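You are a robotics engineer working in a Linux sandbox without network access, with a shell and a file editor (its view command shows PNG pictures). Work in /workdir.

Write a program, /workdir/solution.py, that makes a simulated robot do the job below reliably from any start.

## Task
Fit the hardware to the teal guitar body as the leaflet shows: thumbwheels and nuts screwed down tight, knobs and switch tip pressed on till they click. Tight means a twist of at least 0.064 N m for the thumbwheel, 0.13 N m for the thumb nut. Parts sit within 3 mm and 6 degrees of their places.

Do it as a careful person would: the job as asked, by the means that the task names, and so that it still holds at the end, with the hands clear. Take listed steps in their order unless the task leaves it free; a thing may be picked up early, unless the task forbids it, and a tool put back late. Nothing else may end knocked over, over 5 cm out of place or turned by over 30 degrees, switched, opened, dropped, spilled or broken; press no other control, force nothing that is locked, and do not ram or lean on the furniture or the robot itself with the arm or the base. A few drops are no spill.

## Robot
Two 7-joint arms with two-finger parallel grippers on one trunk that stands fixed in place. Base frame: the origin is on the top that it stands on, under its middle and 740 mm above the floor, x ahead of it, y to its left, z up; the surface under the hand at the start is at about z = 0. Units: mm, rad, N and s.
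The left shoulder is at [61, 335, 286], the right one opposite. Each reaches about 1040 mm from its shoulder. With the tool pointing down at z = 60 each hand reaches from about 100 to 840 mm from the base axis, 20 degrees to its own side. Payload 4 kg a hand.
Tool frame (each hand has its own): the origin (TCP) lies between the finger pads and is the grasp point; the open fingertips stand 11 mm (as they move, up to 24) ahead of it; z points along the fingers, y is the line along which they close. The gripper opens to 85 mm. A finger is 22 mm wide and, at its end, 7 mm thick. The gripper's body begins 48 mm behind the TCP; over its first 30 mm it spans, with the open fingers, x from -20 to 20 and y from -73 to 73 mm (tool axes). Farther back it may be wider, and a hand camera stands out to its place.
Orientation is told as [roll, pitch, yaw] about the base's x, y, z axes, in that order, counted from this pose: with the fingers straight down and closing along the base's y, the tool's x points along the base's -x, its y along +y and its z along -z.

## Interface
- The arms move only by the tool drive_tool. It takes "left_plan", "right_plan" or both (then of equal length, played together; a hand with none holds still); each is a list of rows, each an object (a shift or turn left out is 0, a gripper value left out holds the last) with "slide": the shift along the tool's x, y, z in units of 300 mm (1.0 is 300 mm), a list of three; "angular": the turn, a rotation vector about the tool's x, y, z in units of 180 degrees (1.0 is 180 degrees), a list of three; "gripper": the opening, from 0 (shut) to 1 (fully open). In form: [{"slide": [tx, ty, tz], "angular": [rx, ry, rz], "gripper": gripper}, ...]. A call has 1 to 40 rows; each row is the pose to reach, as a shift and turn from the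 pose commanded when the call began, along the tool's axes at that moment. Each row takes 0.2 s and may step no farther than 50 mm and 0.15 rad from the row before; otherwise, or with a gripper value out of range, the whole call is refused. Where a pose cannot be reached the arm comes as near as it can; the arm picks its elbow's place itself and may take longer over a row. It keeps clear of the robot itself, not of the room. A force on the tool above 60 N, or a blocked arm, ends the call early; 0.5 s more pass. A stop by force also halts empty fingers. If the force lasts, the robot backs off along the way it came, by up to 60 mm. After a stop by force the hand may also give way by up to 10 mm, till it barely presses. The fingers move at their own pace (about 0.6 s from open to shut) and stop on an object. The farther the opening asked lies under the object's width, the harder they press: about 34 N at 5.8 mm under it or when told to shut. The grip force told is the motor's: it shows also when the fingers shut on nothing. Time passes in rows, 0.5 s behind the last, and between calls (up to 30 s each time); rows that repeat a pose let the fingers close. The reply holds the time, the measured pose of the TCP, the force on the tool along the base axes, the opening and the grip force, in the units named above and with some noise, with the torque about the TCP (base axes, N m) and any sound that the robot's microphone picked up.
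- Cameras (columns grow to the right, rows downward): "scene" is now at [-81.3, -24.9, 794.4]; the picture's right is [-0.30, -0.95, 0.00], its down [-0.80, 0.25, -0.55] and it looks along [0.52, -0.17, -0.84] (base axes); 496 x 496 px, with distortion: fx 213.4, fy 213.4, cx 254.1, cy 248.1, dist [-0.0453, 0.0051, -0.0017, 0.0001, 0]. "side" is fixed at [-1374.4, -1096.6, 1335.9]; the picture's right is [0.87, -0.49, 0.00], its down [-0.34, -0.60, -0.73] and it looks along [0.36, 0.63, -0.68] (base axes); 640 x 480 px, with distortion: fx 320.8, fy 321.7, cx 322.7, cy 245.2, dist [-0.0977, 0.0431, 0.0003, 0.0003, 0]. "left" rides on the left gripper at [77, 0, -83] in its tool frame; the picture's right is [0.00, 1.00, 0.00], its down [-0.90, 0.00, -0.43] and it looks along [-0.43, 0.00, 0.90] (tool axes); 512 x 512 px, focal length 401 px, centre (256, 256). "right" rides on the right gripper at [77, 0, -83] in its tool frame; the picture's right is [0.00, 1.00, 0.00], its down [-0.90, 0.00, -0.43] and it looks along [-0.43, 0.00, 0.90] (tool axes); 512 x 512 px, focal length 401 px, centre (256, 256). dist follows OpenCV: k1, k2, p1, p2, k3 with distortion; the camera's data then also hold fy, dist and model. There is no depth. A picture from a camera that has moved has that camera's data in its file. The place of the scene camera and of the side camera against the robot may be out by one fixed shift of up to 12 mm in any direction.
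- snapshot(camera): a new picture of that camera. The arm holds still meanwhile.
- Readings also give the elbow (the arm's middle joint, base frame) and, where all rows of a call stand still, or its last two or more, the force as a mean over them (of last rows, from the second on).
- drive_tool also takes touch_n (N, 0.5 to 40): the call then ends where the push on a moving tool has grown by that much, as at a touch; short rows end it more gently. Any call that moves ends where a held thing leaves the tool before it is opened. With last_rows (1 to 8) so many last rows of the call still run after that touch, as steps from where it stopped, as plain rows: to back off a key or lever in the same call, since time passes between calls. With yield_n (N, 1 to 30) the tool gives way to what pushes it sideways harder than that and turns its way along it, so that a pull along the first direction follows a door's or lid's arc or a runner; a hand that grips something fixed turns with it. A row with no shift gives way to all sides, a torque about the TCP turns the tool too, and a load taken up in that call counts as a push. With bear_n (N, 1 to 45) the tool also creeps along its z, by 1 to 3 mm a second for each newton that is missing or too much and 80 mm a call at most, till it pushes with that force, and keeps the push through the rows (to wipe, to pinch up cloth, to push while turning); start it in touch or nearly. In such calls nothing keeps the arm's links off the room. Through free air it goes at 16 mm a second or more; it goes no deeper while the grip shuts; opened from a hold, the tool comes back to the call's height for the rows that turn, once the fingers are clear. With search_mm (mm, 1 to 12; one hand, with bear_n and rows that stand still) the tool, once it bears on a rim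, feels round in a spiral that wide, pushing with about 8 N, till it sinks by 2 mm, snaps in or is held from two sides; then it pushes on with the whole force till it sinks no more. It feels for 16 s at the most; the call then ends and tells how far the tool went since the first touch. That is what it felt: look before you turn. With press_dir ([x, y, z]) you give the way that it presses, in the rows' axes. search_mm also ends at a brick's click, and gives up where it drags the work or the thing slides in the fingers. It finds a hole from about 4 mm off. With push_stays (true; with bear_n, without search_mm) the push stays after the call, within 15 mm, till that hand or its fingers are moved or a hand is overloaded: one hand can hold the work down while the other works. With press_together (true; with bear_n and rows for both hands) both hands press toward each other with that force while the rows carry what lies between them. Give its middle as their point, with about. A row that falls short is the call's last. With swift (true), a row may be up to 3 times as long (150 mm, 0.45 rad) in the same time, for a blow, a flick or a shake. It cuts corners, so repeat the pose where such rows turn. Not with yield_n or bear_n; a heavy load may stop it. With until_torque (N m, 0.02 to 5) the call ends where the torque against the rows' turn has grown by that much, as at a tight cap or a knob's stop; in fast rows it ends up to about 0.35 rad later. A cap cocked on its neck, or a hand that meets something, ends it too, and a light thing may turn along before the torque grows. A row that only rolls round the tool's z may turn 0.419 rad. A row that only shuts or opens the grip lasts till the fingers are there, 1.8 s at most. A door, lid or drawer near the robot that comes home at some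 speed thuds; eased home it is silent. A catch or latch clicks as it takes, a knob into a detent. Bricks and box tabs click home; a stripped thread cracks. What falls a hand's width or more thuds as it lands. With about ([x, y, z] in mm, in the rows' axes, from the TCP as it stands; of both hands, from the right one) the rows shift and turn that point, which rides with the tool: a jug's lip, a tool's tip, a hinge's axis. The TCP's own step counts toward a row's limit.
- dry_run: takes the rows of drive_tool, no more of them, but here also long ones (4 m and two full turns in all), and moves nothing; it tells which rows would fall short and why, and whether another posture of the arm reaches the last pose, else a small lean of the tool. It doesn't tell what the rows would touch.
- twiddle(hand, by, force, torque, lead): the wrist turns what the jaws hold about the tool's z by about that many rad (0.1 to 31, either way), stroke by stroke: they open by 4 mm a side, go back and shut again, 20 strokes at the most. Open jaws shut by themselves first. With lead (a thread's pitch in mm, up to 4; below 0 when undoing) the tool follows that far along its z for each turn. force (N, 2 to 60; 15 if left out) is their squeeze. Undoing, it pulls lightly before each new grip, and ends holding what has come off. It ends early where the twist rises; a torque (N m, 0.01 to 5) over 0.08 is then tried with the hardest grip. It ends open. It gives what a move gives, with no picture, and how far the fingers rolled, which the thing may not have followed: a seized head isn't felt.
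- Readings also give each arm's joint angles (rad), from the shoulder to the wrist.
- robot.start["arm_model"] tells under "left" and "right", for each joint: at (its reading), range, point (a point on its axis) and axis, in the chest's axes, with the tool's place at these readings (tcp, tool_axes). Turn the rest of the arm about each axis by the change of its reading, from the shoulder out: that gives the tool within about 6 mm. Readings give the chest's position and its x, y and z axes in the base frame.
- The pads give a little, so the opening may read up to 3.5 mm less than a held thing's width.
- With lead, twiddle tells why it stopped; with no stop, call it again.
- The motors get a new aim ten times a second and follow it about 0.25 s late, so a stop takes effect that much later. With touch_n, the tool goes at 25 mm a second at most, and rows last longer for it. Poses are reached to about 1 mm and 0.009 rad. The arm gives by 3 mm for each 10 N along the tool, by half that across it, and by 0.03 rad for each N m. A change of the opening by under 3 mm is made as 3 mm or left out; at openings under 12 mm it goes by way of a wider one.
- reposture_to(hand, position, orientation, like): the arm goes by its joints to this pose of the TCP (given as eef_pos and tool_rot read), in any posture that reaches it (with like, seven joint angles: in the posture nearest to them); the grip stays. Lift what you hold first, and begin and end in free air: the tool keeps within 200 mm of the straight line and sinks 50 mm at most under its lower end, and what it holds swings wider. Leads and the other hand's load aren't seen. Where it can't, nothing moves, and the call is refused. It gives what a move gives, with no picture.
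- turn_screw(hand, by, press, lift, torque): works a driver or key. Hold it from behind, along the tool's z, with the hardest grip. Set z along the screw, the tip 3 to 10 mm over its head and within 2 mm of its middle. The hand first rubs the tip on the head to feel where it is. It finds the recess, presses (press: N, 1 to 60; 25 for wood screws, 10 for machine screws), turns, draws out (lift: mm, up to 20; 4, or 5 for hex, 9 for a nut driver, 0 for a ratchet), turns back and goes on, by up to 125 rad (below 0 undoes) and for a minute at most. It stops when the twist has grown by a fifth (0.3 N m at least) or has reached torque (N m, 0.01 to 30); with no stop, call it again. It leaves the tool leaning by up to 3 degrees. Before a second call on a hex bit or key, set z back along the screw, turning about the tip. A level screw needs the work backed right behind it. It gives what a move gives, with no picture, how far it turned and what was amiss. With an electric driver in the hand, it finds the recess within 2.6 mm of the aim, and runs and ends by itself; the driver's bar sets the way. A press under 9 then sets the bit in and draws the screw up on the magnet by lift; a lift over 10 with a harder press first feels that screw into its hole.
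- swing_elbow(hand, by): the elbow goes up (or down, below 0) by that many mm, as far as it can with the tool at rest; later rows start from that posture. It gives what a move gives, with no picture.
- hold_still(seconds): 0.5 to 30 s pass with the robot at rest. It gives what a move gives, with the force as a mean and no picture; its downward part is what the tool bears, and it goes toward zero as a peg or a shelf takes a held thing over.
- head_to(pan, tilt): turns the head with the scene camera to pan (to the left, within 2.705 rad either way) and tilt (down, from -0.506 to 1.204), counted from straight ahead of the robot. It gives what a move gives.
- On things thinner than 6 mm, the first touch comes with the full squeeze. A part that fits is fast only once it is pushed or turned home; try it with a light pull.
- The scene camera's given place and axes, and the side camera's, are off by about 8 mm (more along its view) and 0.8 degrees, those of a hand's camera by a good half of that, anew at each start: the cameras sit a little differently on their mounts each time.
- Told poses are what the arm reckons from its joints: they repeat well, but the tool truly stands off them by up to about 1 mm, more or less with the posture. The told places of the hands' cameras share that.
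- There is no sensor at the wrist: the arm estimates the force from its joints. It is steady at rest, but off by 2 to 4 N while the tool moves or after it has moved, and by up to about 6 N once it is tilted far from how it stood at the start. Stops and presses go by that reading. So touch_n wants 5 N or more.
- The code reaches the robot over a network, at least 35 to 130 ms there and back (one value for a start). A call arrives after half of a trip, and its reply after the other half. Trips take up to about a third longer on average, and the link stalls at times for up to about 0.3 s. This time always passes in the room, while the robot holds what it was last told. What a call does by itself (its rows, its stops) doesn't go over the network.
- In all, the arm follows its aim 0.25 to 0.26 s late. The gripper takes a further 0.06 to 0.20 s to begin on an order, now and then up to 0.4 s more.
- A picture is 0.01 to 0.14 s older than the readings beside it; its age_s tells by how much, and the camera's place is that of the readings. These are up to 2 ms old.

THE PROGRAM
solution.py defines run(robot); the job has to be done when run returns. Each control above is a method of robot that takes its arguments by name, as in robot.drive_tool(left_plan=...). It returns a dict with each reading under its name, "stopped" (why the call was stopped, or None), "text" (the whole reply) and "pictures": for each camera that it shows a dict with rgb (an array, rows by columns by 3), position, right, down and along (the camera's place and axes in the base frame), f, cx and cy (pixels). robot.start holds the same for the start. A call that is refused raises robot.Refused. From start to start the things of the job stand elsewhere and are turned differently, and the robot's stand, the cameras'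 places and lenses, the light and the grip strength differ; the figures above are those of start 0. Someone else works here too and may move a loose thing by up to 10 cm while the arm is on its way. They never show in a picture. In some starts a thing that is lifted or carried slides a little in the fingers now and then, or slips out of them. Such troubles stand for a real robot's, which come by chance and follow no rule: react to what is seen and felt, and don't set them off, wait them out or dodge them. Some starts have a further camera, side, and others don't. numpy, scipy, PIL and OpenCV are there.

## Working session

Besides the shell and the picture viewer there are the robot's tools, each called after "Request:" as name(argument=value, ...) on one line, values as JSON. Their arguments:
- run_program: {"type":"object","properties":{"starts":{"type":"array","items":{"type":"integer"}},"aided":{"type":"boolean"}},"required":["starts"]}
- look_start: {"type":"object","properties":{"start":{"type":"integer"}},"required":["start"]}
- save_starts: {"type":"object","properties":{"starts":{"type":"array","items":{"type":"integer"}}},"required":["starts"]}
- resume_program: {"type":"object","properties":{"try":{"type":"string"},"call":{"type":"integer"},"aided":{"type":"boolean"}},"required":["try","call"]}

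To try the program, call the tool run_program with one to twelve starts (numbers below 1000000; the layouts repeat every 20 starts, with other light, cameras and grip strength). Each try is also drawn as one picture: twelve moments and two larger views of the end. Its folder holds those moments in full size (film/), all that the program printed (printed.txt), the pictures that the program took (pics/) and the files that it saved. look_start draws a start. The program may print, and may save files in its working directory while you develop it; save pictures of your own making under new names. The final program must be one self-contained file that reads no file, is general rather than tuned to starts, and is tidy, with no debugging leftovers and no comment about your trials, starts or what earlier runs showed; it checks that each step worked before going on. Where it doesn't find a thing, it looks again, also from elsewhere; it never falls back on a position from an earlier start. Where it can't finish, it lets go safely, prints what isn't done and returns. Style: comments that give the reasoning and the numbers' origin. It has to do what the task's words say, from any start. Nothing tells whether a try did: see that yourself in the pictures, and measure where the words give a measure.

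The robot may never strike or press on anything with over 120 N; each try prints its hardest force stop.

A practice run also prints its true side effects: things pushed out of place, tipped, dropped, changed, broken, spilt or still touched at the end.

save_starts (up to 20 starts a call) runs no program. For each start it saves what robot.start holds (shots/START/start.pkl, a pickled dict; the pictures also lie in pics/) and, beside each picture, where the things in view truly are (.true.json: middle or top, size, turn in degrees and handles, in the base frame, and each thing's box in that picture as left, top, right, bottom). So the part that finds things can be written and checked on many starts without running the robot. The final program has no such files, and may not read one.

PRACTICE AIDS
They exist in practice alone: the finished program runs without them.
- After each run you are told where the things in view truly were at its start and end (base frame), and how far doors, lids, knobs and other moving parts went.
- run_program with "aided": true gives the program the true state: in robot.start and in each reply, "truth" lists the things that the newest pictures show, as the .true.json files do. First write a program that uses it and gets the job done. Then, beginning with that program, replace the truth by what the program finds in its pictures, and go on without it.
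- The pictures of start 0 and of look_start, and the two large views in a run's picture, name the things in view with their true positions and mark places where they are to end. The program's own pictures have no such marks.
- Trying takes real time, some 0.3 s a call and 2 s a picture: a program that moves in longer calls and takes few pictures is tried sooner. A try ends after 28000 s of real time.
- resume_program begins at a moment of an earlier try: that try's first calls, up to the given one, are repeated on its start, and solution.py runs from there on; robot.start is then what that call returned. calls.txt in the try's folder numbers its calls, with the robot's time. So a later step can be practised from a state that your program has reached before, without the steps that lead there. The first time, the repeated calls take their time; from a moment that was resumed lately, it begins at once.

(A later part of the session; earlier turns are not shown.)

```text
right t 69.0 rows 12 stop None p [ 267. -145.  300.] J [ 0.29 -0.05 -0.4   1.92 -0.02  1.26  0.1 ] vs [ 0.73 -0.05  0.    1.94  0.    1.26  0.06] elbow off [-3.  2. -0.] err [0.315 0.005]
right t 71.2 rows 5 stop None p [ 465. -219.  300.] J [ 0.07  0.15 -0.19  1.74  0.    1.05  0.13] vs [0.25 0.15 0.   1.75 0.   1.05 0.15] elbow off [  4. -16.  -0.] err [0.807 0.001]
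right t 73.1 rows 3 stop None p [ 580. -259.  300.] J [-0.16  0.2  -0.2   1.85 -0.31  0.56  0.59] vs [0.01 0.19 0.   1.86 0.   0.56 0.38] elbow off [  1. -20.  -1.] err [0.17  0.005]
right t 77.6 rows 16 stop None p [380. -84. 132.] J [ 0.73  0.45  0.11  1.92 -0.07  0.78 -1.89] vs [ 0.66  0.45  0.    1.91  0.    0.78 -1.96] elbow off [-5.  7.  0.] err [1.085 0.005]
right t 80.6 rows 9 stop None p [360. -52. 166.] J [ 1.23  0.37  0.16  2.08  0.7   0.7  -1.89] vs [ 1.11  0.37  0.    2.08  0.    0.75 -1.37] elbow off [-12.   5.  -0.] err [0.989 0.004]
right t 83.0 rows 5 stop None p [386. -55. 107.] J [ 0.41  0.58 -0.41  1.85  0.32  0.78 -1.  ] vs [ 0.7   0.54  0.    1.87  0.    0.74 -0.7 ] elbow off [ 46. -53.  -9.] err [0.726 0.004]
right t 85.6 rows 7 stop None p [378. -49. 137.] J [ 0.24  0.44 -0.61  2.08  0.53  0.5  -0.43] vs [0.71 0.36 0.   2.1  0.   0.43 0.08] elbow off [ 58. -62. -11.] err [0.689 0.002]
right t 87.9 rows 5 stop None p [385.  -5. 166.] J [ 0.28  0.65 -0.8   1.66  0.52  1.07  0.07] vs [0.78 0.5  0.   1.68 0.   0.96 0.52] elbow off [ 99. -82. -31.] err [0.662 0.004]
right t 90.1 rows 5 stop None p [372. -70. 136.] J [-0.43  0.71 -1.13  2.15  0.51  0.41  0.62] vs [0.35 0.4  0.   2.18 0.   0.59 1.23] elbow off [  88. -176.  -65.] err [0.547 0.001]
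right t 93.2 rows 9 stop None p [351. -43. 123.] J [ 0.09  0.77 -1.11  1.88  0.82  1.03  1.06] vs [0.78 0.48 0.   1.91 0.   0.76 1.84] elbow off [ 153. -120.  -69.] err [0.492 0.004]
right t 102.9 rows 32 stop None p [ 273. -749.  330.] J [-1.31  0.41 -0.33  1.29  0.13  1.47 -0.11] vs [-1.1   0.39  0.    1.3   0.    1.45 -0.  ] elbow off [-34. -22.  -4.] err [1.557 0.005]

start 3: the program ran to its end; ended at 102 s after 89 calls; force stops 0; side effects: none; picture: runs/010_start3/film.png
truly, at the start (base frame, mm): tailpiece spacer middle [484.0, 308.0, 6.0], turned 163.0 degrees; tailpiece spacer middle [246.0, 410.0, 6.0], turned -80.0 degrees; guitar bridge middle [264.0, 296.0, 9.0], turned -117.0 degrees; tailpiece middle [365.0, 261.0, 8.0], turned -41.0 degrees; neck pickup middle [409.0, -336.0, 13.0], turned 89.0 degrees; pickup ring middle [317.0, -252.0, 6.0], turned -71.0 degrees; bridge pickup middle [135.0, -242.0, 11.0], turned 70.0 degrees; pickup ring middle [207.0, -363.0, 6.0], turned -33.0 degrees; pickguard middle [486.0, -312.0, 16.0], turned -87.0 degrees; switch ring middle [492.0, -413.0, 16.0], turned -87.0 degrees; thumbwheel middle [408.0, 428.0, 6.0], turned -55.0 degrees; thumbwheel middle [481.0, 253.0, 6.0], turned 11.0 degrees; thumb nut middle [584.0, 337.0, 6.0], turned 16.0 degrees; thumb nut middle [239.0, 368.0, 8.0], turned 2.0 degrees; volume knob middle [526.0, 331.0, 9.0], turned -153.0 degrees; volume knob middle [110.0, 200.0, 8.0], turned 134.0 degrees
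truly, at the end (base frame, mm): tailpiece spacer middle [484.0, 308.0, 6.0], turned 163.0 degrees; tailpiece spacer middle [246.0, 410.0, 6.0], turned -80.0 degrees; guitar bridge middle [264.0, 296.0, 9.0], turned -117.0 degrees; tailpiece middle [365.0, 261.0, 8.0], turned -41.0 degrees; neck pickup middle [409.0, -336.0, 13.0], turned 89.0 degrees; pickup ring middle [317.0, -252.0, 6.0], turned -71.0 degrees; bridge pickup middle [135.0, -242.0, 11.0], turned 70.0 degrees; pickup ring middle [207.0, -363.0, 6.0], turned -33.0 degrees; pickguard middle [486.0, -312.0, 16.0], turned -87.0 degrees; switch ring middle [492.0, -413.0, 16.0], turned -87.0 degrees; thumbwheel middle [408.0, 428.0, 6.0], turned -55.0 degrees; thumbwheel middle [481.0, 253.0, 6.0], turned 11.0 degrees; thumb nut middle [584.0, 337.0, 6.0], turned 16.0 degrees; thumb nut middle [239.0, 368.0, 8.0], turned 2.0 degrees; volume knob middle [526.0, 331.0, 9.0], turned -153.0 degrees; volume knob middle [110.0, 200.0, 8.0], turned 134.0 degrees
  0.6 ] vs [-0.26  0.13  0.    1.93  0.    0.51  0.26] elbow off [ 3. 13. -0.] err [0.783 0.006]
right t 61.4 rows 3 stop None p [ 448. -425.  300.] J [ 0.13  0.09  0.46  1.81 -0.12  1.05  0.38] vs [-0.28  0.1   0.    1.8   0.    1.05  0.28] elbow off [ 1. 11. -1.] err [0.737 0.003]
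right t 64.1 rows 7 stop None p [ 243. -550.  300.] J [-0.15 -0.06  0.7   1.93  0.04  1.26  0.04] vs [-0.88 -0.03  0.    1.92  0.    1.25  0.09] elbow off [-15. -12.  -1.] err [0.691 0.005]
right t 68.3 rows 15 stop None p [183. -99. 300.] J [ 0.84 -0.09 -0.21  1.96 -0.02  1.26  0.13] vs [ 1.08 -0.09  0.    1.97  0.    1.26  0.1 ] elbow off [-4.  1. -0.] err [0.596 0.003]
right t 71.0 rows 7 stop None p [ 435. -209.  300.] J [ 0.44  0.08  0.16  1.82 -0.04  1.04  0.13] vs [0.3  0.09 0.   1.82 0.   1.04 0.1 ] elbow off [-1. -2. -1.] err [0.409 0.004]
right t 72.9 rows 3 stop None p [ 550. -249.  300.] J [ 0.12  0.12  0.09  1.94 -0.41  0.55  0.65] vs [0.04 0.13 0.   1.94 0.   0.54 0.35] elbow off [-1. -1. -1.] err [0.556 0.004]
right t 77.0 rows 14 stop None p [357. -71. 132.] J [ 0.92  0.44  0.28  1.96 -0.17  0.77 -1.6 ] vs [ 0.72  0.43  0.    1.94  0.    0.76 -1.76] elbow off [-21.  22.  -1.] err [0.597 0.004]
right t 80.0 rows 9 stop None p [329. -45. 166.] J [ 1.48  0.3   0.39  2.22  0.7   0.53 -1.71] vs [ 1.17  0.29  0.    2.21  0.    0.62 -1.17] elbow off [-31.  12.  -2.] err [0.652 0.002]
right t 82.5 rows 5 stop None p [356. -41. 107.] J [ 0.6   0.53 -0.24  1.9   0.19  0.73 -0.7 ] vs [ 0.77  0.51  0.    1.91  0.    0.72 -0.51] elbow off [ 29. -30.  -2.] err [0.545 0.006]
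right t 84.8 rows 5 stop None p [348. -39. 137.] J [ 0.49  0.36 -0.37  2.13  0.33  0.44 -0.32] vs [ 0.79  0.34  0.    2.14  0.    0.41 -0.01] elbow off [ 34. -34.  -3.] err [0.672 0.002]
right t 87.4 rows 7 stop None p [342.   7. 166.] J [ 0.45  0.55 -0.63  1.74  0.38  0.98  0.35] vs [0.87 0.46 0.   1.75 0.   0.93 0.7 ] elbow off [ 76. -57. -15.] err [0.46  0.003]
right t 89.5 rows 4 stop None p [342. -60. 136.] J [-0.31  0.58 -0.99  2.23  0.16  0.3   0.9 ] vs [0.41 0.37 0.   2.25 0.   0.54 1.16] elbow off [  75. -138.  -38.] err [0.336 0.002]
right t 92.5 rows 9 stop None p [321. -33. 123.] J [ 0.26  0.62 -0.87  1.93  0.62  0.88  1.17] vs [0.85 0.45 0.   1.95 0.   0.74 1.77] elbow off [114. -83. -34.] err [0.419 0.005]
right t 102.2 rows 32 stop None p [ 273. -749.  330.] J [-1.07  0.38  0.05  1.31 -0.02  1.45  0.02] vs [-1.1   0.39  0.    1.3   0.    1.45 -0.  ] elbow off [-2.  1. -0.] err [1.065 0.003]

start 4: the program ran to its end; ended at 71 s after 79 calls; force stops 0; side effects: none; picture: runs/010_start4/film.png
truly, at the start (base frame, mm): guitar bridge middle [392.0, 194.0, 9.0], turned 16.0 degrees; tailpiece middle [486.0, 157.0, 8.0], turned -110.0 degrees; neck pickup middle [401.0, -399.0, 13.0], turned -123.0 degrees; pickup ring middle [630.0, -420.0, 4.0], turned 160.0 degrees; pickup ring middle [250.0, -410.0, 6.0], turned 117.0 degrees; pickguard middle [492.0, -400.0, 16.0], turned -90.0 degrees; switch ring middle [493.0, -501.0, 16.0], turned -90.0 degrees; thumbwheel middle [163.0, 140.0, 4.0], turned -162.0 degrees; thumb nut middle [290.0, 260.0, 8.0], turned 80.0 degrees; thumb nut middle [567.0, 180.0, 6.0], turned 87.0 degrees; volume knob middle [541.0, 289.0, 8.0], turned 21.0 degrees; volume knob middle [445.0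, 243.0, 10.0], turned 49.0 degrees; tone knob middle [139.0, 262.0, 8.0], turned 9.0 degrees; tone knob middle [102.0, 128.0, 8.0], turned -38.0 degrees; switch tip middle [317.0, 323.0, 8.0], turned -155.0 degrees; leaflet middle [626.0, -100.0, 133.0], turned -90.0 degrees
truly, at the end (base frame, mm): guitar bridge middle [392.0, 194.0, 9.0], turned 16.0 degrees; tailpiece middle [486.0, 157.0, 8.0], turned -110.0 degrees; neck pickup middle [401.0, -399.0, 13.0], turned -123.0 degrees; pickup ring middle [630.0, -420.0, 4.0], turned 160.0 degrees; bridge pickup middle [107.0, -440.0, 11.0], turned 126.0 degrees; pickup ring middle [250.0, -410.0, 6.0], turned 117.0 degrees; pickguard middle [492.0, -400.0, 16.0], turned -90.0 degrees; switch ring middle [493.0, -501.0, 16.0], turned -90.0 degrees; thumbwheel middle [163.0, 140.0, 4.0], turned -162.0 degrees; tone knob middle [139.0, 262.0, 8.0], turned 9.0 degrees; tone knob middle [102.0, 128.0, 8.0], turned -38.0 degrees; guitar body middle [349.0, -99.0, 39.0], turned -90.0 degrees; leaflet middle [626.0, -100.0, 133.0], turned -90.0 degrees; parts rest middle [492.0, -431.0, 11.0], turned -90.0 degrees
1 at its end (1 is at the shoulder); short by 12.0 mm and 0.017 rad; another posture o
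  route refused 77 left hand would fall short: row 34, 35, 36, 37, 38, 39 (row 34: joint 1 at its end (1 is at the shoulder); short by 20.0 mm and 0.052 rad; another posture of th
  route refused 20 left hand would fall short: row 11, 12, 13, 14, 15, 16, 17, 18, 19, 20, 21, 22 (row 11: joint 1 at its end (1 is at the shoulder); short by 5.0 mm and 0.017 rad
  reposture refused it found no way there; nothing moved
  route refused 60 left hand would fall short: row 22, 23, 24, 25, 26, 27, 28 (row 22: joint 1 at its end (1 is at the shoulder); short by 12.0 mm and 0.017 rad; another posture o
  route refused 77 left hand would fall short: row 34, 35, 36, 37, 38, 39 (row 34: joint 1 at its end (1 is at the shoulder); short by 20.0 mm and 0.052 rad; another posture of th
  route refused 20 left hand would fall short: row 11, 12, 13, 14, 15, 16, 17, 18, 19, 20, 21, 22 (row 11: joint 1 at its end (1 is at the shoulder); short by 5.0 mm and 0.017 rad
right t 55.4 rows 10 stop None p [ 582. -505.  300.] J [-0.68  0.27 -0.49  1.79  0.4   0.55 -0.43] vs [-0.29  0.23  0.    1.81  0.    0.51 -0.1 ] elbow off [-12. -45.  -3.] err [0.451 0.004]
right t 57.7 rows 5 stop None p [ 446. -590.  300.] J [-0.9   0.28 -0.44  1.6   0.2   1.1  -0.38] vs [-0.56  0.25  0.    1.61  0.    1.08 -0.22] elbow off [-23. -37.  -3.] err [0.476 0.004]
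right t 60.5 rows 8 stop None p [ 150. -699.  300.] J [-1.42  0.19 -0.1   1.67  0.02  1.28 -0.26] vs [-1.33  0.19  0.    1.67  0.    1.28 -0.24] elbow off [-12.  -2.  -0.] err [0.642 0.004]
right t 63.6 rows 9 stop None p [ 298. -416.  300.] J [-1.01 -0.12 -0.57  1.97 -0.07  1.27  0.07] vs [-0.35 -0.11  0.    1.99  0.    1.26 -0.04] elbow off [10. 24. -1.] err [0.264 0.006]
right t 65.9 rows 5 stop None p [ 467. -345.  300.] J [-0.7   0.17 -0.76  1.77  0.15  1.05 -0.1 ] vs [-0.04  0.12  0.    1.78  0.    1.04  0.04] elbow off [ -1. -47.  -3.] err [0.765 0.003]
right t 67.7 rows 3 stop None p [ 573. -337.  300.] J [-0.63  0.21 -0.72  1.9   0.33  0.51 -0.28] vs [-0.02  0.15  0.    1.91  0.    0.48  0.02] elbow off [  2. -54.  -5.] err [0.6   0.002]
no calib view -1.9
no calib view -1.3
no calib view -0.6
no calib view 0
no calib view 0.6
no calib view 1.3
no calib view 1.9
right t 71.5 rows 12 stop None p [ 273. -749.  330.] J [-1.3   0.4  -0.31  1.3   0.12  1.46 -0.1 ] vs [-1.1   0.39  0.    1.3   0.    1.45 -0.  ] elbow off [-34. -18.  -2.] err [1.005 0.002]

start 5: the program ran to its end; ended at 110 s after 89 calls; force stops 0; side effects: none; picture: runs/010_start5/film.png
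truly, at the start (base frame, mm): guitar bridge middle [349.0, 248.0, 9.0], turned -101.0 degrees; tailpiece middle [505.0, 240.0, 8.0], turned 97.0 degrees; neck pickup middle [147.0, -251.0, 11.0], turned -176.0 degrees; pickup ring middle [292.0, -249.0, 6.0], turned -90.0 degrees; bridge pickup middle [309.0, -338.0, 13.0], turned 129.0 degrees; pickup ring middle [598.0, -279.0, 4.0], turned -78.0 degrees; pickguard middle [472.0, -322.0, 16.0], turned -91.0 degrees; switch ring middle [470.0, -423.0, 16.0], turned -91.0 degrees; thumbwheel middle [574.0, 285.0, 4.0], turned -30.0 degrees; thumb nut middle [429.0, 375.0, 8.0], turned 84.0 degrees; thumb nut middle [290.0, 418.0, 8.0], turned 108.0 degrees; volume knob middle [104.0, 241.0, 8.0], turned -114.0 degrees; volume knob middle [524.0, 369.0, 9.0], turned 124.0 degrees; tone knob middle [486.0, 422.0, 10.0], turned -61.0 degrees; tone knob middle [345.0, 353.0, 10.0], turned 70.0 degrees; leaflet middle [626.0, 0.0, 133.0], turned -90.0 degrees
truly, at the end (base frame, mm): guitar bridge middle [349.0, 248.0, 9.0], turned -101.0 degrees; tailpiece middle [505.0, 240.0, 8.0], turned 97.0 degrees; neck pickup middle [147.0, -251.0, 11.0], turned -176.0 degrees; pickup ring middle [292.0, -249.0, 6.0], turned -90.0 degrees; bridge pickup middle [309.0, -338.0, 13.0], turned 129.0 degrees; pickup ring middle [598.0, -279.0, 4.0], turned -78.0 degrees; pickguard middle [472.0, -322.0, 16.0], turned -91.0 degrees; switch ring middle [470.0, -423.0, 16.0], turned -91.0 degrees; thumb nut middle [429.0, 375.0, 8.0], turned 84.0 degrees; thumb nut middle [290.0, 418.0, 8.0], turned 108.0 degrees; volume knob middle [104.0, 241.0, 8.0], turned -114.0 degrees; volume knob middle [524.0, 369.0, 9.0], turned 124.0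 degrees; tone knob middle [486.0, 422.0, 10.0], turned -61.0 degrees; tone knob middle [345.0, 353.0, 10.0], turned 70.0 degrees; valve cage middle [301.0, 750.0, 114.0], turned -90.0 degrees; cage nut middle [301.0, 626.0, 66.0], turned -90.0 degrees
  0.51] vs [-0.26  0.15  0.    1.91  0.    0.52  0.26] elbow off [-2.  1. -0.] err [0.579 0.004]
right t 67.8 rows 3 stop None p [ 458. -425.  300.] J [-0.12  0.12  0.18  1.78 -0.09  1.06  0.33] vs [-0.27  0.13  0.    1.77  0.    1.05  0.27] elbow off [-1.  3. -1.] err [0.716 0.004]
right t 70.8 rows 7 stop None p [ 253. -550.  300.] J [-0.39 -0.03  0.45  1.91  0.01  1.26  0.06] vs [-0.85 -0.01  0.    1.9   0.    1.25  0.07] elbow off [-8. -6. -1.] err [0.883 0.003]
right t 74.8 rows 12 stop None p [ 247. -135.  300.] J [ 0.39 -0.06 -0.38  1.94 -0.02  1.26  0.02] vs [ 0.81 -0.07  0.    1.95  0.    1.26 -0.02] elbow off [-5.  5. -0.] err [0.339 0.003]
right t 77.6 rows 5 stop None p [ 445. -209.  300.] J [ 0.15  0.11 -0.15  1.79 -0.01  1.04  0.1 ] vs [0.29 0.11 0.   1.79 0.   1.04 0.1 ] elbow off [  2. -12.  -0.] err [0.436 0.003]
right t 79.8 rows 3 stop None p [ 560. -249.  300.] J [-0.08  0.15 -0.13  1.91 -0.35  0.54  0.6 ] vs [0.04 0.15 0.   1.91 0.   0.54 0.35] elbow off [ -1. -12.  -0.] err [0.954 0.004]
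right t 84.3 rows 14 stop None p [367. -71. 132.] J [ 0.75  0.44  0.08  1.92 -0.05  0.78 -1.7 ] vs [ 0.7   0.45  0.    1.92  0.    0.77 -1.75] elbow off [-4.  2.  1.] err [0.547 0.003]
right t 87.2 rows 7 stop None p [340. -42. 166.] J [ 1.3   0.37  0.17  2.07  0.67  0.74 -1.92] vs [ 1.17  0.37  0.    2.07  0.    0.77 -1.44] elbow off [-13.   5.  -0.] err [0.162 0.007]
right t 90.2 rows 7 stop None p [366. -41. 107.] J [ 0.52  0.56 -0.34  1.87  0.26  0.76 -0.74] vs [ 0.76  0.53  0.    1.89  0.    0.73 -0.49] elbow off [ 40. -41.  -6.] err [0.595 0.004]
right t 92.8 rows 5 stop None p [358. -39. 137.] J [ 0.41  0.39 -0.46  2.11  0.4   0.46 -0.38] vs [0.77 0.35 0.   2.12 0.   0.42 0.01] elbow off [ 43. -43.  -6.] err [0.591 0.003]
right t 95.4 rows 5 stop None p [365.   5. 166.] J [ 0.4   0.58 -0.65  1.68  0.4   1.01  0.12] vs [0.83 0.49 0.   1.7  0.   0.95 0.48] elbow off [ 79. -62. -18.] err [0.372 0.006]
right t 98.0 rows 5 stop None p [352. -60. 136.] J [-0.34  0.62 -1.03  2.2   0.3   0.32  0.78] vs [0.4  0.38 0.   2.23 0.   0.56 1.17] elbow off [  79. -149.  -45.] err [0.626 0.004]
right t 101.4 rows 9 stop None p [331. -33. 123.] J [ 0.19  0.69 -0.98  1.9   0.71  0.94  1.11] vs [0.83 0.46 0.   1.93 0.   0.75 1.79] elbow off [132. -97. -47.] err [0.853 0.003]
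right t 110.2 rows 32 stop None p [ 273. -749.  330.] J [-1.17  0.39 -0.1   1.3   0.04  1.46 -0.03] vs [-1.1   0.39  0.    1.3   0.    1.45 -0.  ] elbow off [-15.  -7.  -0.] err [1.543 0.003]

start 6: the program ran to its end; ended at 99 s after 89 calls; force stops 0; side effects: none; picture: runs/010_start6/film.png
truly, at the start (base frame, mm): tailpiece spacer middle [477.0, 304.0, 6.0], turned -16.0 degrees; tailpiece spacer middle [190.0, 195.0, 6.0], turned 97.0 degrees; guitar bridge middle [146.0, 124.0, 7.0], turned 162.0 degrees; tailpiece middle [629.0, 220.0, 6.0], turned 177.0 degrees; neck pickup middle [249.0, -378.0, 13.0], turned -168.0 degrees; pickup ring middle [415.0, -386.0, 6.0], turned 55.0 degrees; bridge pickup middle [269.0, -528.0, 13.0], turned 71.0 degrees; pickup ring middle [426.0, -499.0, 6.0], turned 170.0 degrees; pickguard middle [578.0, -402.0, 14.0], turned -111.0 degrees; switch ring middle [541.0, -496.0, 14.0], turned -111.0 degrees; thumbwheel middle [521.0, 226.0, 5.0], turned 116.0 degrees; thumbwheel middle [360.0, 128.0, 6.0], turned 178.0 degrees; thumb nut middle [168.0, 254.0, 6.0], turned -7.0 degrees; thumb nut middle [511.0, 160.0, 8.0], turned -17.0 degrees; volume knob middle [238.0, 218.0, 10.0], turned -73.0 degrees; volume knob middle [328.0, 288.0, 10.0], turned 162.0 degrees
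truly, at the end (base frame, mm): tailpiece spacer middle [190.0, 195.0, 6.0], turned 97.0 degrees; guitar bridge middle [146.0, 124.0, 7.0], turned 162.0 degrees; tailpiece middle [629.0, 220.0, 6.0], turned 177.0 degrees; neck pickup middle [249.0, -378.0, 13.0], turned -168.0 degrees; pickup ring middle [415.0, -386.0, 6.0], turned 55.0 degrees; bridge pickup middle [269.0, -528.0, 13.0], turned 71.0 degrees; pickup ring middle [426.0, -499.0, 6.0], turned 170.0 degrees; pickguard middle [578.0, -402.0, 14.0], turned -111.0 degrees; switch ring middle [541.0, -496.0, 14.0], turned -111.0 degrees; thumbwheel middle [521.0, 226.0, 5.0], turned 116.0 degrees; thumbwheel middle [360.0, 128.0, 6.0], turned 178.0 degrees; thumb nut middle [168.0, 254.0, 6.0], turned -7.0 degrees; thumb nut middle [511.0, 160.0, 8.0], turned -17.0 degrees; volume knob middle [238.0, 218.0, 10.0], turned -73.0 degrees; volume knob middle [328.0, 288.0, 10.0], turned 162.0 degrees; tone knob middle [205.0, 141.0, 10.0], turned 98.0 degrees
  -0.09] elbow off [-2. -3.  0.] err [0.918 0.005]
right t 60.2 rows 5 stop None p [ 431. -590.  300.] J [-0.51  0.22  0.1   1.65  0.01  1.08 -0.18] vs [-0.59  0.22  0.    1.65  0.    1.07 -0.2 ] elbow off [ 0.  2. -1.] err [0.399 0.003]
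right t 63.1 rows 8 stop None p [ 135. -699.  300.] J [-0.98  0.18  0.47  1.7  -0.09  1.28 -0.1 ] vs [-1.37  0.18  0.    1.68  0.    1.28 -0.2 ] elbow off [24.  6. -1.] err [0.616 0.002]
right t 66.1 rows 9 stop None p [ 283. -416.  300.] J [-0.41 -0.14 -0.03  2.01 -0.01  1.27 -0.01] vs [-0.37 -0.14  0.    2.02  0.    1.27 -0.02] elbow off [-1. -2. -1.] err [0.493 0.003]
right t 68.4 rows 5 stop None p [ 452. -345.  300.] J [-0.22  0.09 -0.19  1.81  0.01  1.04  0.03] vs [-0.04  0.08  0.    1.82  0.    1.04  0.04] elbow off [ -0. -11.  -1.] err [0.811 0.002]
right t 70.3 rows 3 stop None p [ 558. -337.  300.] J [-0.2   0.12 -0.19  1.94  0.03  0.49 -0.01] vs [-0.02  0.11  0.    1.95  0.    0.48  0.02] elbow off [ -1. -14.  -0.] err [0.661 0.005]
right t 74.2 rows 13 stop None p [ 360. -174.  132.] J [ 0.33  0.34 -0.19  2.11  0.1   0.7  -1.89] vs [ 0.48  0.34  0.    2.12  0.    0.69 -1.79] elbow off [ 11. -24.  -0.] err [0.707 0.006]
right t 77.3 rows 9 stop None p [ 340. -142.  166.] J [ 0.84  0.22 -0.22  2.33  0.93  0.69 -2.08] vs [ 1.03  0.21  0.    2.34  0.    0.64 -1.29] elbow off [ 19. -12.  -1.] err [0.811 0.003]
right t 79.9 rows 5 stop None p [ 366. -145.  107.] J [ 0.06  0.52 -0.65  2.07  0.48  0.71 -1.02] vs [ 0.54  0.42  0.    2.09  0.    0.63 -0.54] elbow off [ 57. -84. -17.] err [0.546 0.002]
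right t 82.2 rows 5 stop None p [ 359. -141.  137.] J [-0.05  0.33 -0.76  2.28  0.65  0.44 -0.71] vs [ 0.57  0.24  0.    2.3   0.    0.35 -0.05] elbow off [ 49. -67. -10.] err [0.451 0.003]
right t 84.9 rows 7 stop None p [365. -95. 166.] J [-0.07  0.6  -1.07  1.9   0.62  1.02  0.04] vs [0.66 0.36 0.   1.93 0.   0.86 0.65] elbow off [ 114. -115.  -43.] err [0.771 0.003]
right t 87.0 rows 4 stop None p [ 348. -159.  136.] J [-0.79  0.65 -1.28  2.39  0.76  0.3   0.29] vs [0.11 0.28 0.   2.42 0.   0.52 1.2 ] elbow off [  53. -198.  -67.] err [0.426 0.003]
right t 90.5 rows 11 stop None p [ 331. -133.  123.] J [-0.24  0.81 -1.36  2.11  0.94  1.06  1.  ] vs [0.63 0.35 0.   2.14 0.   0.65 1.99] elbow off [ 173. -165. -100.] err [0.774 0.005]
right t 98.7 rows 32 stop None p [ 273. -749.  330.] J [-1.54  0.48 -0.74  1.29  0.32  1.49 -0.26] vs [-1.1   0.39  0.    1.3   0.    1.45 -0.  ] elbow off [-74. -49. -15.] err [0.852 0.004]

start 7: the program ran to its end; ended at 86 s after 82 calls; force stops 0; side effects: none; picture: runs/010_start7/film.png
truly, at the start (base frame, mm): tailpiece spacer middle [520.0, -121.0, 5.0], turned -101.0 degrees; guitar bridge middle [329.0, -154.0, 9.0], turned -118.0 degrees; tailpiece middle [109.0, -56.0, 6.0], turned -23.0 degrees; neck pickup middle [142.0, -638.0, 11.0], turned 160.0 degrees; pickup ring middle [251.0, -771.0, 6.0], turned 171.0 degrees; bridge pickup middle [409.0, -832.0, 13.0], turned -6.0 degrees; pickup ring middle [391.0, -659.0, 6.0], turned 100.0 degrees; pickguard middle [483.0, -694.0, 16.0], turned -90.0 degrees; thumbwheel middle [469.0, -85.0, 6.0], turned 147.0 degrees; thumbwheel middle [509.0, -47.0, 6.0], turned -86.0 degrees; thumb nut middle [239.0, -46.0, 8.0], turned -97.0 degrees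; thumb nut middle [330.0, 40.0, 8.0], turned 85.0 degrees; volume knob middle [450.0, -164.0, 10.0], turned 64.0 degrees; volume knob middle [117.0, -227.0, 8.0], turned 146.0 degrees; tone knob middle [567.0, 13.0, 8.0], turned 107.0 degrees; tone knob middle [359.0, -54.0, 10.0], turned 5.0 degrees
truly, at the end (base frame, mm): guitar bridge middle [329.0, -154.0, 9.0], turned -118.0 degrees; tailpiece middle [109.0, -56.0, 6.0], turned -23.0 degrees; neck pickup middle [142.0, -638.0, 11.0], turned 160.0 degrees; pickup ring middle [251.0, -771.0, 6.0], turned 171.0 degrees; bridge pickup middle [409.0, -832.0, 13.0], turned -6.0 degrees; pickup ring middle [391.0, -659.0, 6.0], turned 100.0 degrees; pickguard middle [483.0, -694.0, 16.0], turned -90.0 degrees; switch ring middle [483.0, -795.0, 16.0], turned -90.0 degrees; thumb nut middle [239.0, -46.0, 8.0], turned -97.0 degrees; thumb nut middle [330.0, 40.0, 8.0], turned 85.0 degrees; volume knob middle [450.0, -164.0, 10.0], turned 64.0 degrees; volume knob middle [117.0, -227.0, 8.0], turned 146.0 degrees; tone knob middle [567.0, 13.0, 8.0], turned 107.0 degrees; tone knob middle [359.0, -54.0, 10.0], turned 5.0 degrees; scrap tray middle [337.0, 630.0, 15.0], turned -90.0 degrees; parts rest middle [483.0, -725.0, 11.0], turned -90.0 degrees
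 elbow off [16. 17. -0.] err [0.464 0.002]
right t 49.4 rows 5 stop None p [ 356. -852.  300.] J [-0.77  0.44  0.4   1.41 -0.17  0.92 -0.  ] vs [-1.02  0.44  0.    1.4   0.    0.91 -0.15] elbow off [35. 20. -3.] err [0.786 0.003]
right t 51.9 rows 6 stop None p [ 115. -846.  300.] J [-1.    0.27  0.56  1.69 -0.16  0.83  0.03] vs [-1.43  0.25  0.    1.67  0.    0.82 -0.14] elbow off [41.  4. -3.] err [0.026 0.003]
right t 53.9 rows 3 stop None p [ 121. -730.  300.] J [-0.9   0.11  0.56  1.8  -0.04  1.04 -0.1 ] vs [-1.39  0.11  0.    1.79  0.    1.04 -0.18] elbow off [18.  4. -0.] err [0.606 0.001]
right t 56.4 rows 6 stop None p [ 362. -672.  300.] J [-0.47  0.12  0.31  1.84  0.16  0.83 -0.5 ] vs [-0.73  0.13  0.    1.83  0.    0.83 -0.44] elbow off [ 5.  7. -0.] err [0.226 0.004]
right t 59.0 rows 6 stop None p [ 602. -674.  300.] J [-0.43  0.54  0.16  1.23  0.01  0.99 -0.25] vs [-0.52  0.54  0.    1.23  0.    0.99 -0.27] elbow off [ 7. 12. -1.] err [0.246 0.005]
right t 63.1 rows 14 stop None p [ 337. -466.  132.] J [-0.15  0.28  0.38  2.22 -0.17  0.67 -1.7 ] vs [-0.46  0.28  0.    2.21  0.    0.65 -1.9 ] elbow off [12. 28. -1.] err [0.782 0.003]
right t 66.3 rows 9 stop None p [ 355. -433.  166.] J [ 0.45  0.2   0.35  2.36  0.74  0.65 -2.02] vs [ 0.16  0.2   0.    2.35  0.    0.71 -1.47] elbow off [-5. 18. -0.] err [0.384 0.006]
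right t 69.0 rows 5 stop None p [ 365. -457.  107.] J [-0.5   0.38 -0.13  2.17  0.08  0.6  -0.73] vs [-0.4   0.38  0.    2.17  0.    0.59 -0.65] elbow off [ -9. -20.  -1.] err [0.589 0.003]
right t 71.8 rows 7 stop None p [ 366. -447.  137.] J [-0.71  0.21 -0.36  2.36  0.14  0.35 -0.02] vs [-0.4   0.19  0.    2.37  0.    0.33  0.14] elbow off [-13. -29.  -1.] err [0.874 0.006]
right t 74.1 rows 5 stop None p [ 408. -432.  166.] J [-0.69  0.36 -0.52  1.98  0.23  0.85  0.31] vs [-0.28  0.31  0.    2.    0.    0.83  0.55] elbow off [-16. -61.  -6.] err [0.595 0.006]
right t 76.6 rows 5 stop None p [ 345. -452.  136.] J [-1.74  0.55 -1.13  2.39  0.06  0.32  1.19] vs [-0.9   0.28  0.    2.42  0.    0.6   1.42] elbow off [-118. -119.  -43.] err [0.481 0.004]
right t 79.7 rows 9 stop None p [ 358. -420.  123.] J [-1.    0.48 -0.93  2.18  0.57  0.75  1.25] vs [-0.29  0.31  0.    2.21  0.    0.62  1.86] elbow off [ -26. -127.  -25.] err [0.535 0.002]
right t 85.9 rows 24 stop None p [ 273. -749.  330.] J [-1.38  0.42 -0.44  1.29  0.18  1.47 -0.14] vs [-1.1   0.39  0.    1.3   0.    1.45 -0.  ] elbow off [-45. -27.  -5.] err [0.404 0.005]

start 8: the program ran to its end; ended at 76 s after 78 calls; force stops 0; side effects: none; picture: runs/010_start8/film.png
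truly, at the start (base frame, mm): tailpiece spacer middle [560.0, 144.0, 4.0], turned 100.0 degrees; guitar bridge middle [154.0, 211.0, 8.0], turned 62.0 degrees; tailpiece middle [379.0, 145.0, 8.0], turned 85.0 degrees; neck pickup middle [196.0, -382.0, 13.0], turned 90.0 degrees; pickup ring middle [504.0, -578.0, 4.0], turned -87.0 degrees; bridge pickup middle [200.0, -513.0, 13.0], turned -131.0 degrees; pickup ring middle [329.0, -472.0, 6.0], turned 108.0 degrees; pickguard middle [518.0, -396.0, 15.0], turned -62.0 degrees; switch ring middle [564.0, -486.0, 14.0], turned -62.0 degrees; thumbwheel middle [285.0, 196.0, 6.0], turned 175.0 degrees; thumbwheel middle [237.0, 179.0, 6.0], turned 129.0 degrees; thumb nut middle [508.0, 204.0, 8.0], turned 43.0 degrees; thumb nut middle [466.0, 213.0, 8.0], turned -34.0 degrees; volume knob middle [104.0, 44.0, 8.0], turned 97.0 degrees; volume knob middle [400.0, 265.0, 10.0], turned -11.0 degrees; tone knob middle [420.0, 202.0, 10.0], turned 104.0 degrees
truly, at the end (base frame, mm): guitar bridge middle [154.0, 211.0, 8.0], turned 62.0 degrees; tailpiece middle [379.0, 145.0, 8.0], turned 85.0 degrees; neck pickup middle [196.0, -382.0, 13.0], turned 90.0 degrees; pickup ring middle [504.0, -578.0, 4.0], turned -87.0 degrees; bridge pickup middle [200.0, -513.0, 13.0], turned -131.0 degrees; pickup ring middle [329.0, -472.0, 6.0], turned 108.0 degrees; pickguard middle [518.0, -396.0, 15.0], turned -62.0 degrees; switch ring middle [564.0, -486.0, 14.0], turned -62.0 degrees; thumbwheel middle [285.0, 196.0, 6.0], turned 175.0 degrees; thumbwheel middle [237.0, 179.0, 6.0], turned 129.0 degrees; thumb nut middle [508.0, 204.0, 8.0], turned 43.0 degrees; thumb nut middle [466.0, 213.0, 8.0], turned -34.0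 degrees; volume knob middle [104.0, 44.0, 8.0], turned 97.0 degrees; tone knob middle [420.0, 202.0, 10.0], turned 104.0 degrees; guitar body middle [349.0, -99.0, 39.0], turned -90.0 degrees; leaflet middle [626.0, -100.0, 133.0], turned -90.0 degrees
at its end (1 is at the shoulder); short by 8.0 mm and 0.0 rad; another posture of t
  route refused 62 left hand would fall short: row 34, 35, 36, 37, 38, 39 (row 34: joint 1 at its end (1 is at the shoulder); short by 15.0 mm and 0.035 rad; another posture of th
  route refused 10 left hand would fall short: row 12, 13, 14, 15, 16, 17, 18, 19, 20, 21, 22 (row 12: joint 1 at its end (1 is at the shoulder); short by 86.0 mm and 0.157 rad; a
  reposture refused it found no way there; nothing moved
  route refused 48 left hand would fall short: row 22, 23, 24, 25, 26, 27, 28 (row 22: joint 1 at its end (1 is at the shoulder); short by 8.0 mm and 0.0 rad; another posture of t
  route refused 62 left hand would fall short: row 34, 35, 36, 37, 38, 39 (row 34: joint 1 at its end (1 is at the shoulder); short by 15.0 mm and 0.035 rad; another posture of th
  route refused 10 left hand would fall short: row 12, 13, 14, 15, 16, 17, 18, 19, 20, 21, 22 (row 12: joint 1 at its end (1 is at the shoulder); short by 86.0 mm and 0.157 rad; a
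right t 57.7 rows 9 stop None p [ 567. -510.  300.] J [ 2.13 -0.24  2.36  1.87  0.45  0.53 -0.41] vs [-0.32  0.2   0.    1.84  0.    0.5  -0.08] elbow off [-15. -48.  -3.] err [0.685 0.004]
right t 60.3 rows 5 stop None p [ 431. -595.  300.] J [ 1.94 -0.26  2.44  1.66  0.25  1.09 -0.35] vs [-0.6   0.23  0.    1.64  0.    1.07 -0.19] elbow off [-25. -39.  -3.] err [0.631 0.004]
right t 63.4 rows 8 stop None p [ 135. -704.  300.] J [ 1.26 -0.21  2.6   1.68  0.11  1.28 -0.26] vs [-1.37  0.19  0.    1.67  0.    1.28 -0.2 ] elbow off [-25.  -6.  -1.] err [0.465 0.004]
right t 66.9 rows 9 stop None p [ 283. -421.  300.] J [ 1.66  0.28  2.39  2.04 -0.2   1.32  0.41] vs [-0.39 -0.14  0.    2.01  0.    1.27 -0.  ] elbow off [ 61. 101. -15.] err [0.418 0.002]
right t 69.5 rows 5 stop None p [ 452. -350.  300.] J [ 1.95 -0.16  1.91  1.84  0.18  1.05 -0.1 ] vs [-0.06  0.08  0.    1.82  0.    1.04  0.06] elbow off [  0. -49.  -4.] err [0.321 0.005]
right t 71.6 rows 3 stop None p [ 558. -342.  300.] J [ 2.06 -0.19  2.    1.98  0.38  0.5  -0.29] vs [-0.04  0.11  0.    1.95  0.    0.48  0.04] elbow off [  0. -58.  -4.] err [0.38  0.002]
no calib view -1.9
no calib view -1.3
no calib view -0.6
no calib view 0
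no calib view 0.6
no calib view 1.3
no calib view 1.9
right t 75.9 rows 12 stop None p [ 273. -749.  330.] J [ 1.52 -0.46  2.37  1.32  0.32  1.49 -0.23] vs [-1.1   0.39  0.    1.3   0.    1.45 -0.  ] elbow off [-65. -42. -11.] err [0.723 0.004]

start 9: the program ran to its end; ended at 104 s after 89 calls; force stops 0; side effects: none; picture: runs/010_start9/film.png
truly, at the start (base frame, mm): tailpiece spacer middle [60.0, 201.0, 4.0], turned -59.0 degrees; guitar bridge middle [326.0, 237.0, 9.0], turned -77.0 degrees; tailpiece middle [483.0, 271.0, 8.0], turned 79.0 degrees; neck pickup middle [205.0, -269.0, 13.0], turned -49.0 degrees; pickup ring middle [519.0, -474.0, 5.0], turned -125.0 degrees; bridge pickup middle [185.0, -444.0, 13.0], turned 75.0 degrees; pickup ring middle [379.0, -344.0, 6.0], turned 144.0 degrees; pickguard middle [536.0, -291.0, 15.0], turned -117.0 degrees; switch ring middle [490.0, -380.0, 17.0], turned -117.0 degrees; thumbwheel middle [264.0, 439.0, 6.0], turned -25.0 degrees; thumbwheel middle [282.0, 312.0, 6.0], turned -109.0 degrees; thumb nut middle [212.0, 379.0, 8.0], turned -142.0 degrees; thumb nut middle [449.0, 444.0, 8.0], turned 3.0 degrees; volume knob middle [551.0, 362.0, 8.0], turned -132.0 degrees; volume knob middle [512.0, 419.0, 10.0], turned 102.0 degrees; tone knob middle [107.0, 213.0, 8.0], turned -19.0 degrees
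truly, at the end (base frame, mm): tailpiece spacer middle [374.0, 312.0, 6.0], turned -125.0 degrees; tailpiece spacer middle [60.0, 201.0, 4.0], turned -59.0 degrees; guitar bridge middle [326.0, 237.0, 9.0], turned -77.0 degrees; tailpiece middle [483.0, 271.0, 8.0], turned 79.0 degrees; neck pickup middle [205.0, -269.0, 13.0], turned -49.0 degrees; pickup ring middle [519.0, -474.0, 5.0], turned -125.0 degrees; bridge pickup middle [185.0, -444.0, 13.0], turned 75.0 degrees; pickup ring middle [379.0, -344.0, 6.0], turned 144.0 degrees; pickguard middle [536.0, -291.0, 15.0], turned -117.0 degrees; switch ring middle [490.0, -380.0, 17.0], turned -117.0 degrees; thumbwheel middle [264.0, 439.0, 6.0], turned -25.0 degrees; thumbwheel middle [282.0, 312.0, 6.0], turned -109.0 degrees; thumb nut middle [212.0, 379.0, 8.0], turned -142.0 degrees; thumb nut middle [449.0, 444.0, 8.0], turned 3.0 degrees; volume knob middle [551.0, 362.0, 8.0], turned -132.0 degrees; volume knob middle [512.0, 419.0, 10.0], turned 102.0 degrees
0.52] vs [-0.26  0.18  0.    1.88  0.    0.52  0.26] elbow off [-1. -2. -0.] err [0.249 0.005]
right t 63.3 rows 3 stop None p [ 468. -430.  300.] J [-0.17  0.14  0.13  1.75 -0.08  1.06  0.33] vs [-0.28  0.15  0.    1.74  0.    1.06  0.28] elbow off [-2.  3. -0.] err [0.369 0.005]
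right t 65.8 rows 6 stop None p [ 263. -555.  300.] J [-0.44 -0.    0.4   1.89  0.    1.25  0.06] vs [-0.84  0.01  0.    1.88  0.    1.25  0.05] elbow off [-5. -2.  0.] err [0.365 0.004]
right t 69.7 rows 12 stop None p [ 257. -140.  300.] J [ 0.34 -0.06 -0.39  1.93 -0.02  1.26  0.06] vs [ 0.77 -0.06  0.    1.95  0.    1.26  0.02] elbow off [-5.  3. -0.] err [0.627 0.002]
right t 72.1 rows 5 stop None p [ 455. -214.  300.] J [ 0.11  0.13 -0.17  1.77 -0.    1.05  0.12] vs [0.27 0.13 0.   1.77 0.   1.05 0.13] elbow off [  3. -13.  -1.] err [0.449 0.002]
right t 74.1 rows 3 stop None p [ 570. -254.  300.] J [-0.12  0.18 -0.16  1.88 -0.33  0.55  0.59] vs [0.03 0.17 0.   1.88 0.   0.55 0.37] elbow off [ -0. -16.  -1.] err [0.472 0.001]
right t 78.7 rows 16 stop None p [370. -79. 132.] J [ 0.76  0.44  0.11  1.93 -0.07  0.77 -1.92] vs [ 0.68  0.44  0.    1.93  0.    0.77 -1.99] elbow off [-6.  6.  1.] err [0.256 0.003]
right t 81.9 rows 9 stop None p [350. -47. 166.] J [ 1.25  0.37  0.15  2.08  0.7   0.73 -1.92] vs [ 1.14  0.37  0.    2.08  0.    0.76 -1.4 ] elbow off [-12.   4.  -0.] err [0.257 0.004]
right t 84.7 rows 7 stop None p [376. -46. 107.] J [ 0.45  0.57 -0.4   1.86  0.32  0.77 -0.77] vs [ 0.73  0.53  0.    1.87  0.    0.73 -0.47] elbow off [ 47. -50.  -7.] err [0.493 0.006]
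right t 87.1 rows 5 stop None p [368. -44. 137.] J [ 0.33  0.41 -0.53  2.09  0.46  0.48 -0.4 ] vs [0.74 0.36 0.   2.11 0.   0.43 0.05] elbow off [ 50. -51.  -8.] err [0.533 0.004]
right t 89.5 rows 5 stop None p [375.  -0. 166.] J [ 0.35  0.61 -0.72  1.67  0.45  1.03  0.1 ] vs [0.81 0.5  0.   1.69 0.   0.95 0.5 ] elbow off [ 87. -71. -22.] err [0.484 0.002]
right t 91.8 rows 5 stop None p [362. -65. 136.] J [-0.39  0.66 -1.08  2.18  0.42  0.36  0.69] vs [0.37 0.39 0.   2.2  0.   0.57 1.2 ] elbow off [  83. -162.  -54.] err [0.512 0.003]
right t 95.0 rows 9 stop None p [341. -38. 123.] J [ 0.13  0.73 -1.05  1.9   0.77  0.98  1.08] vs [0.81 0.47 0.   1.92 0.   0.75 1.81] elbow off [ 143. -109.  -58.] err [0.285 0.004]
right t 103.5 rows 32 stop None p [ 273. -749.  330.] J [-1.26  0.4  -0.25  1.29  0.1   1.46 -0.08] vs [-1.1   0.39  0.    1.3   0.    1.45 -0.  ] elbow off [-28. -16.  -2.] err [0.572 0.005]

start 10: the program ran to its end; ended at 74 s after 73 calls; force stops 0; side effects: none; picture: runs/010_start10/film.png
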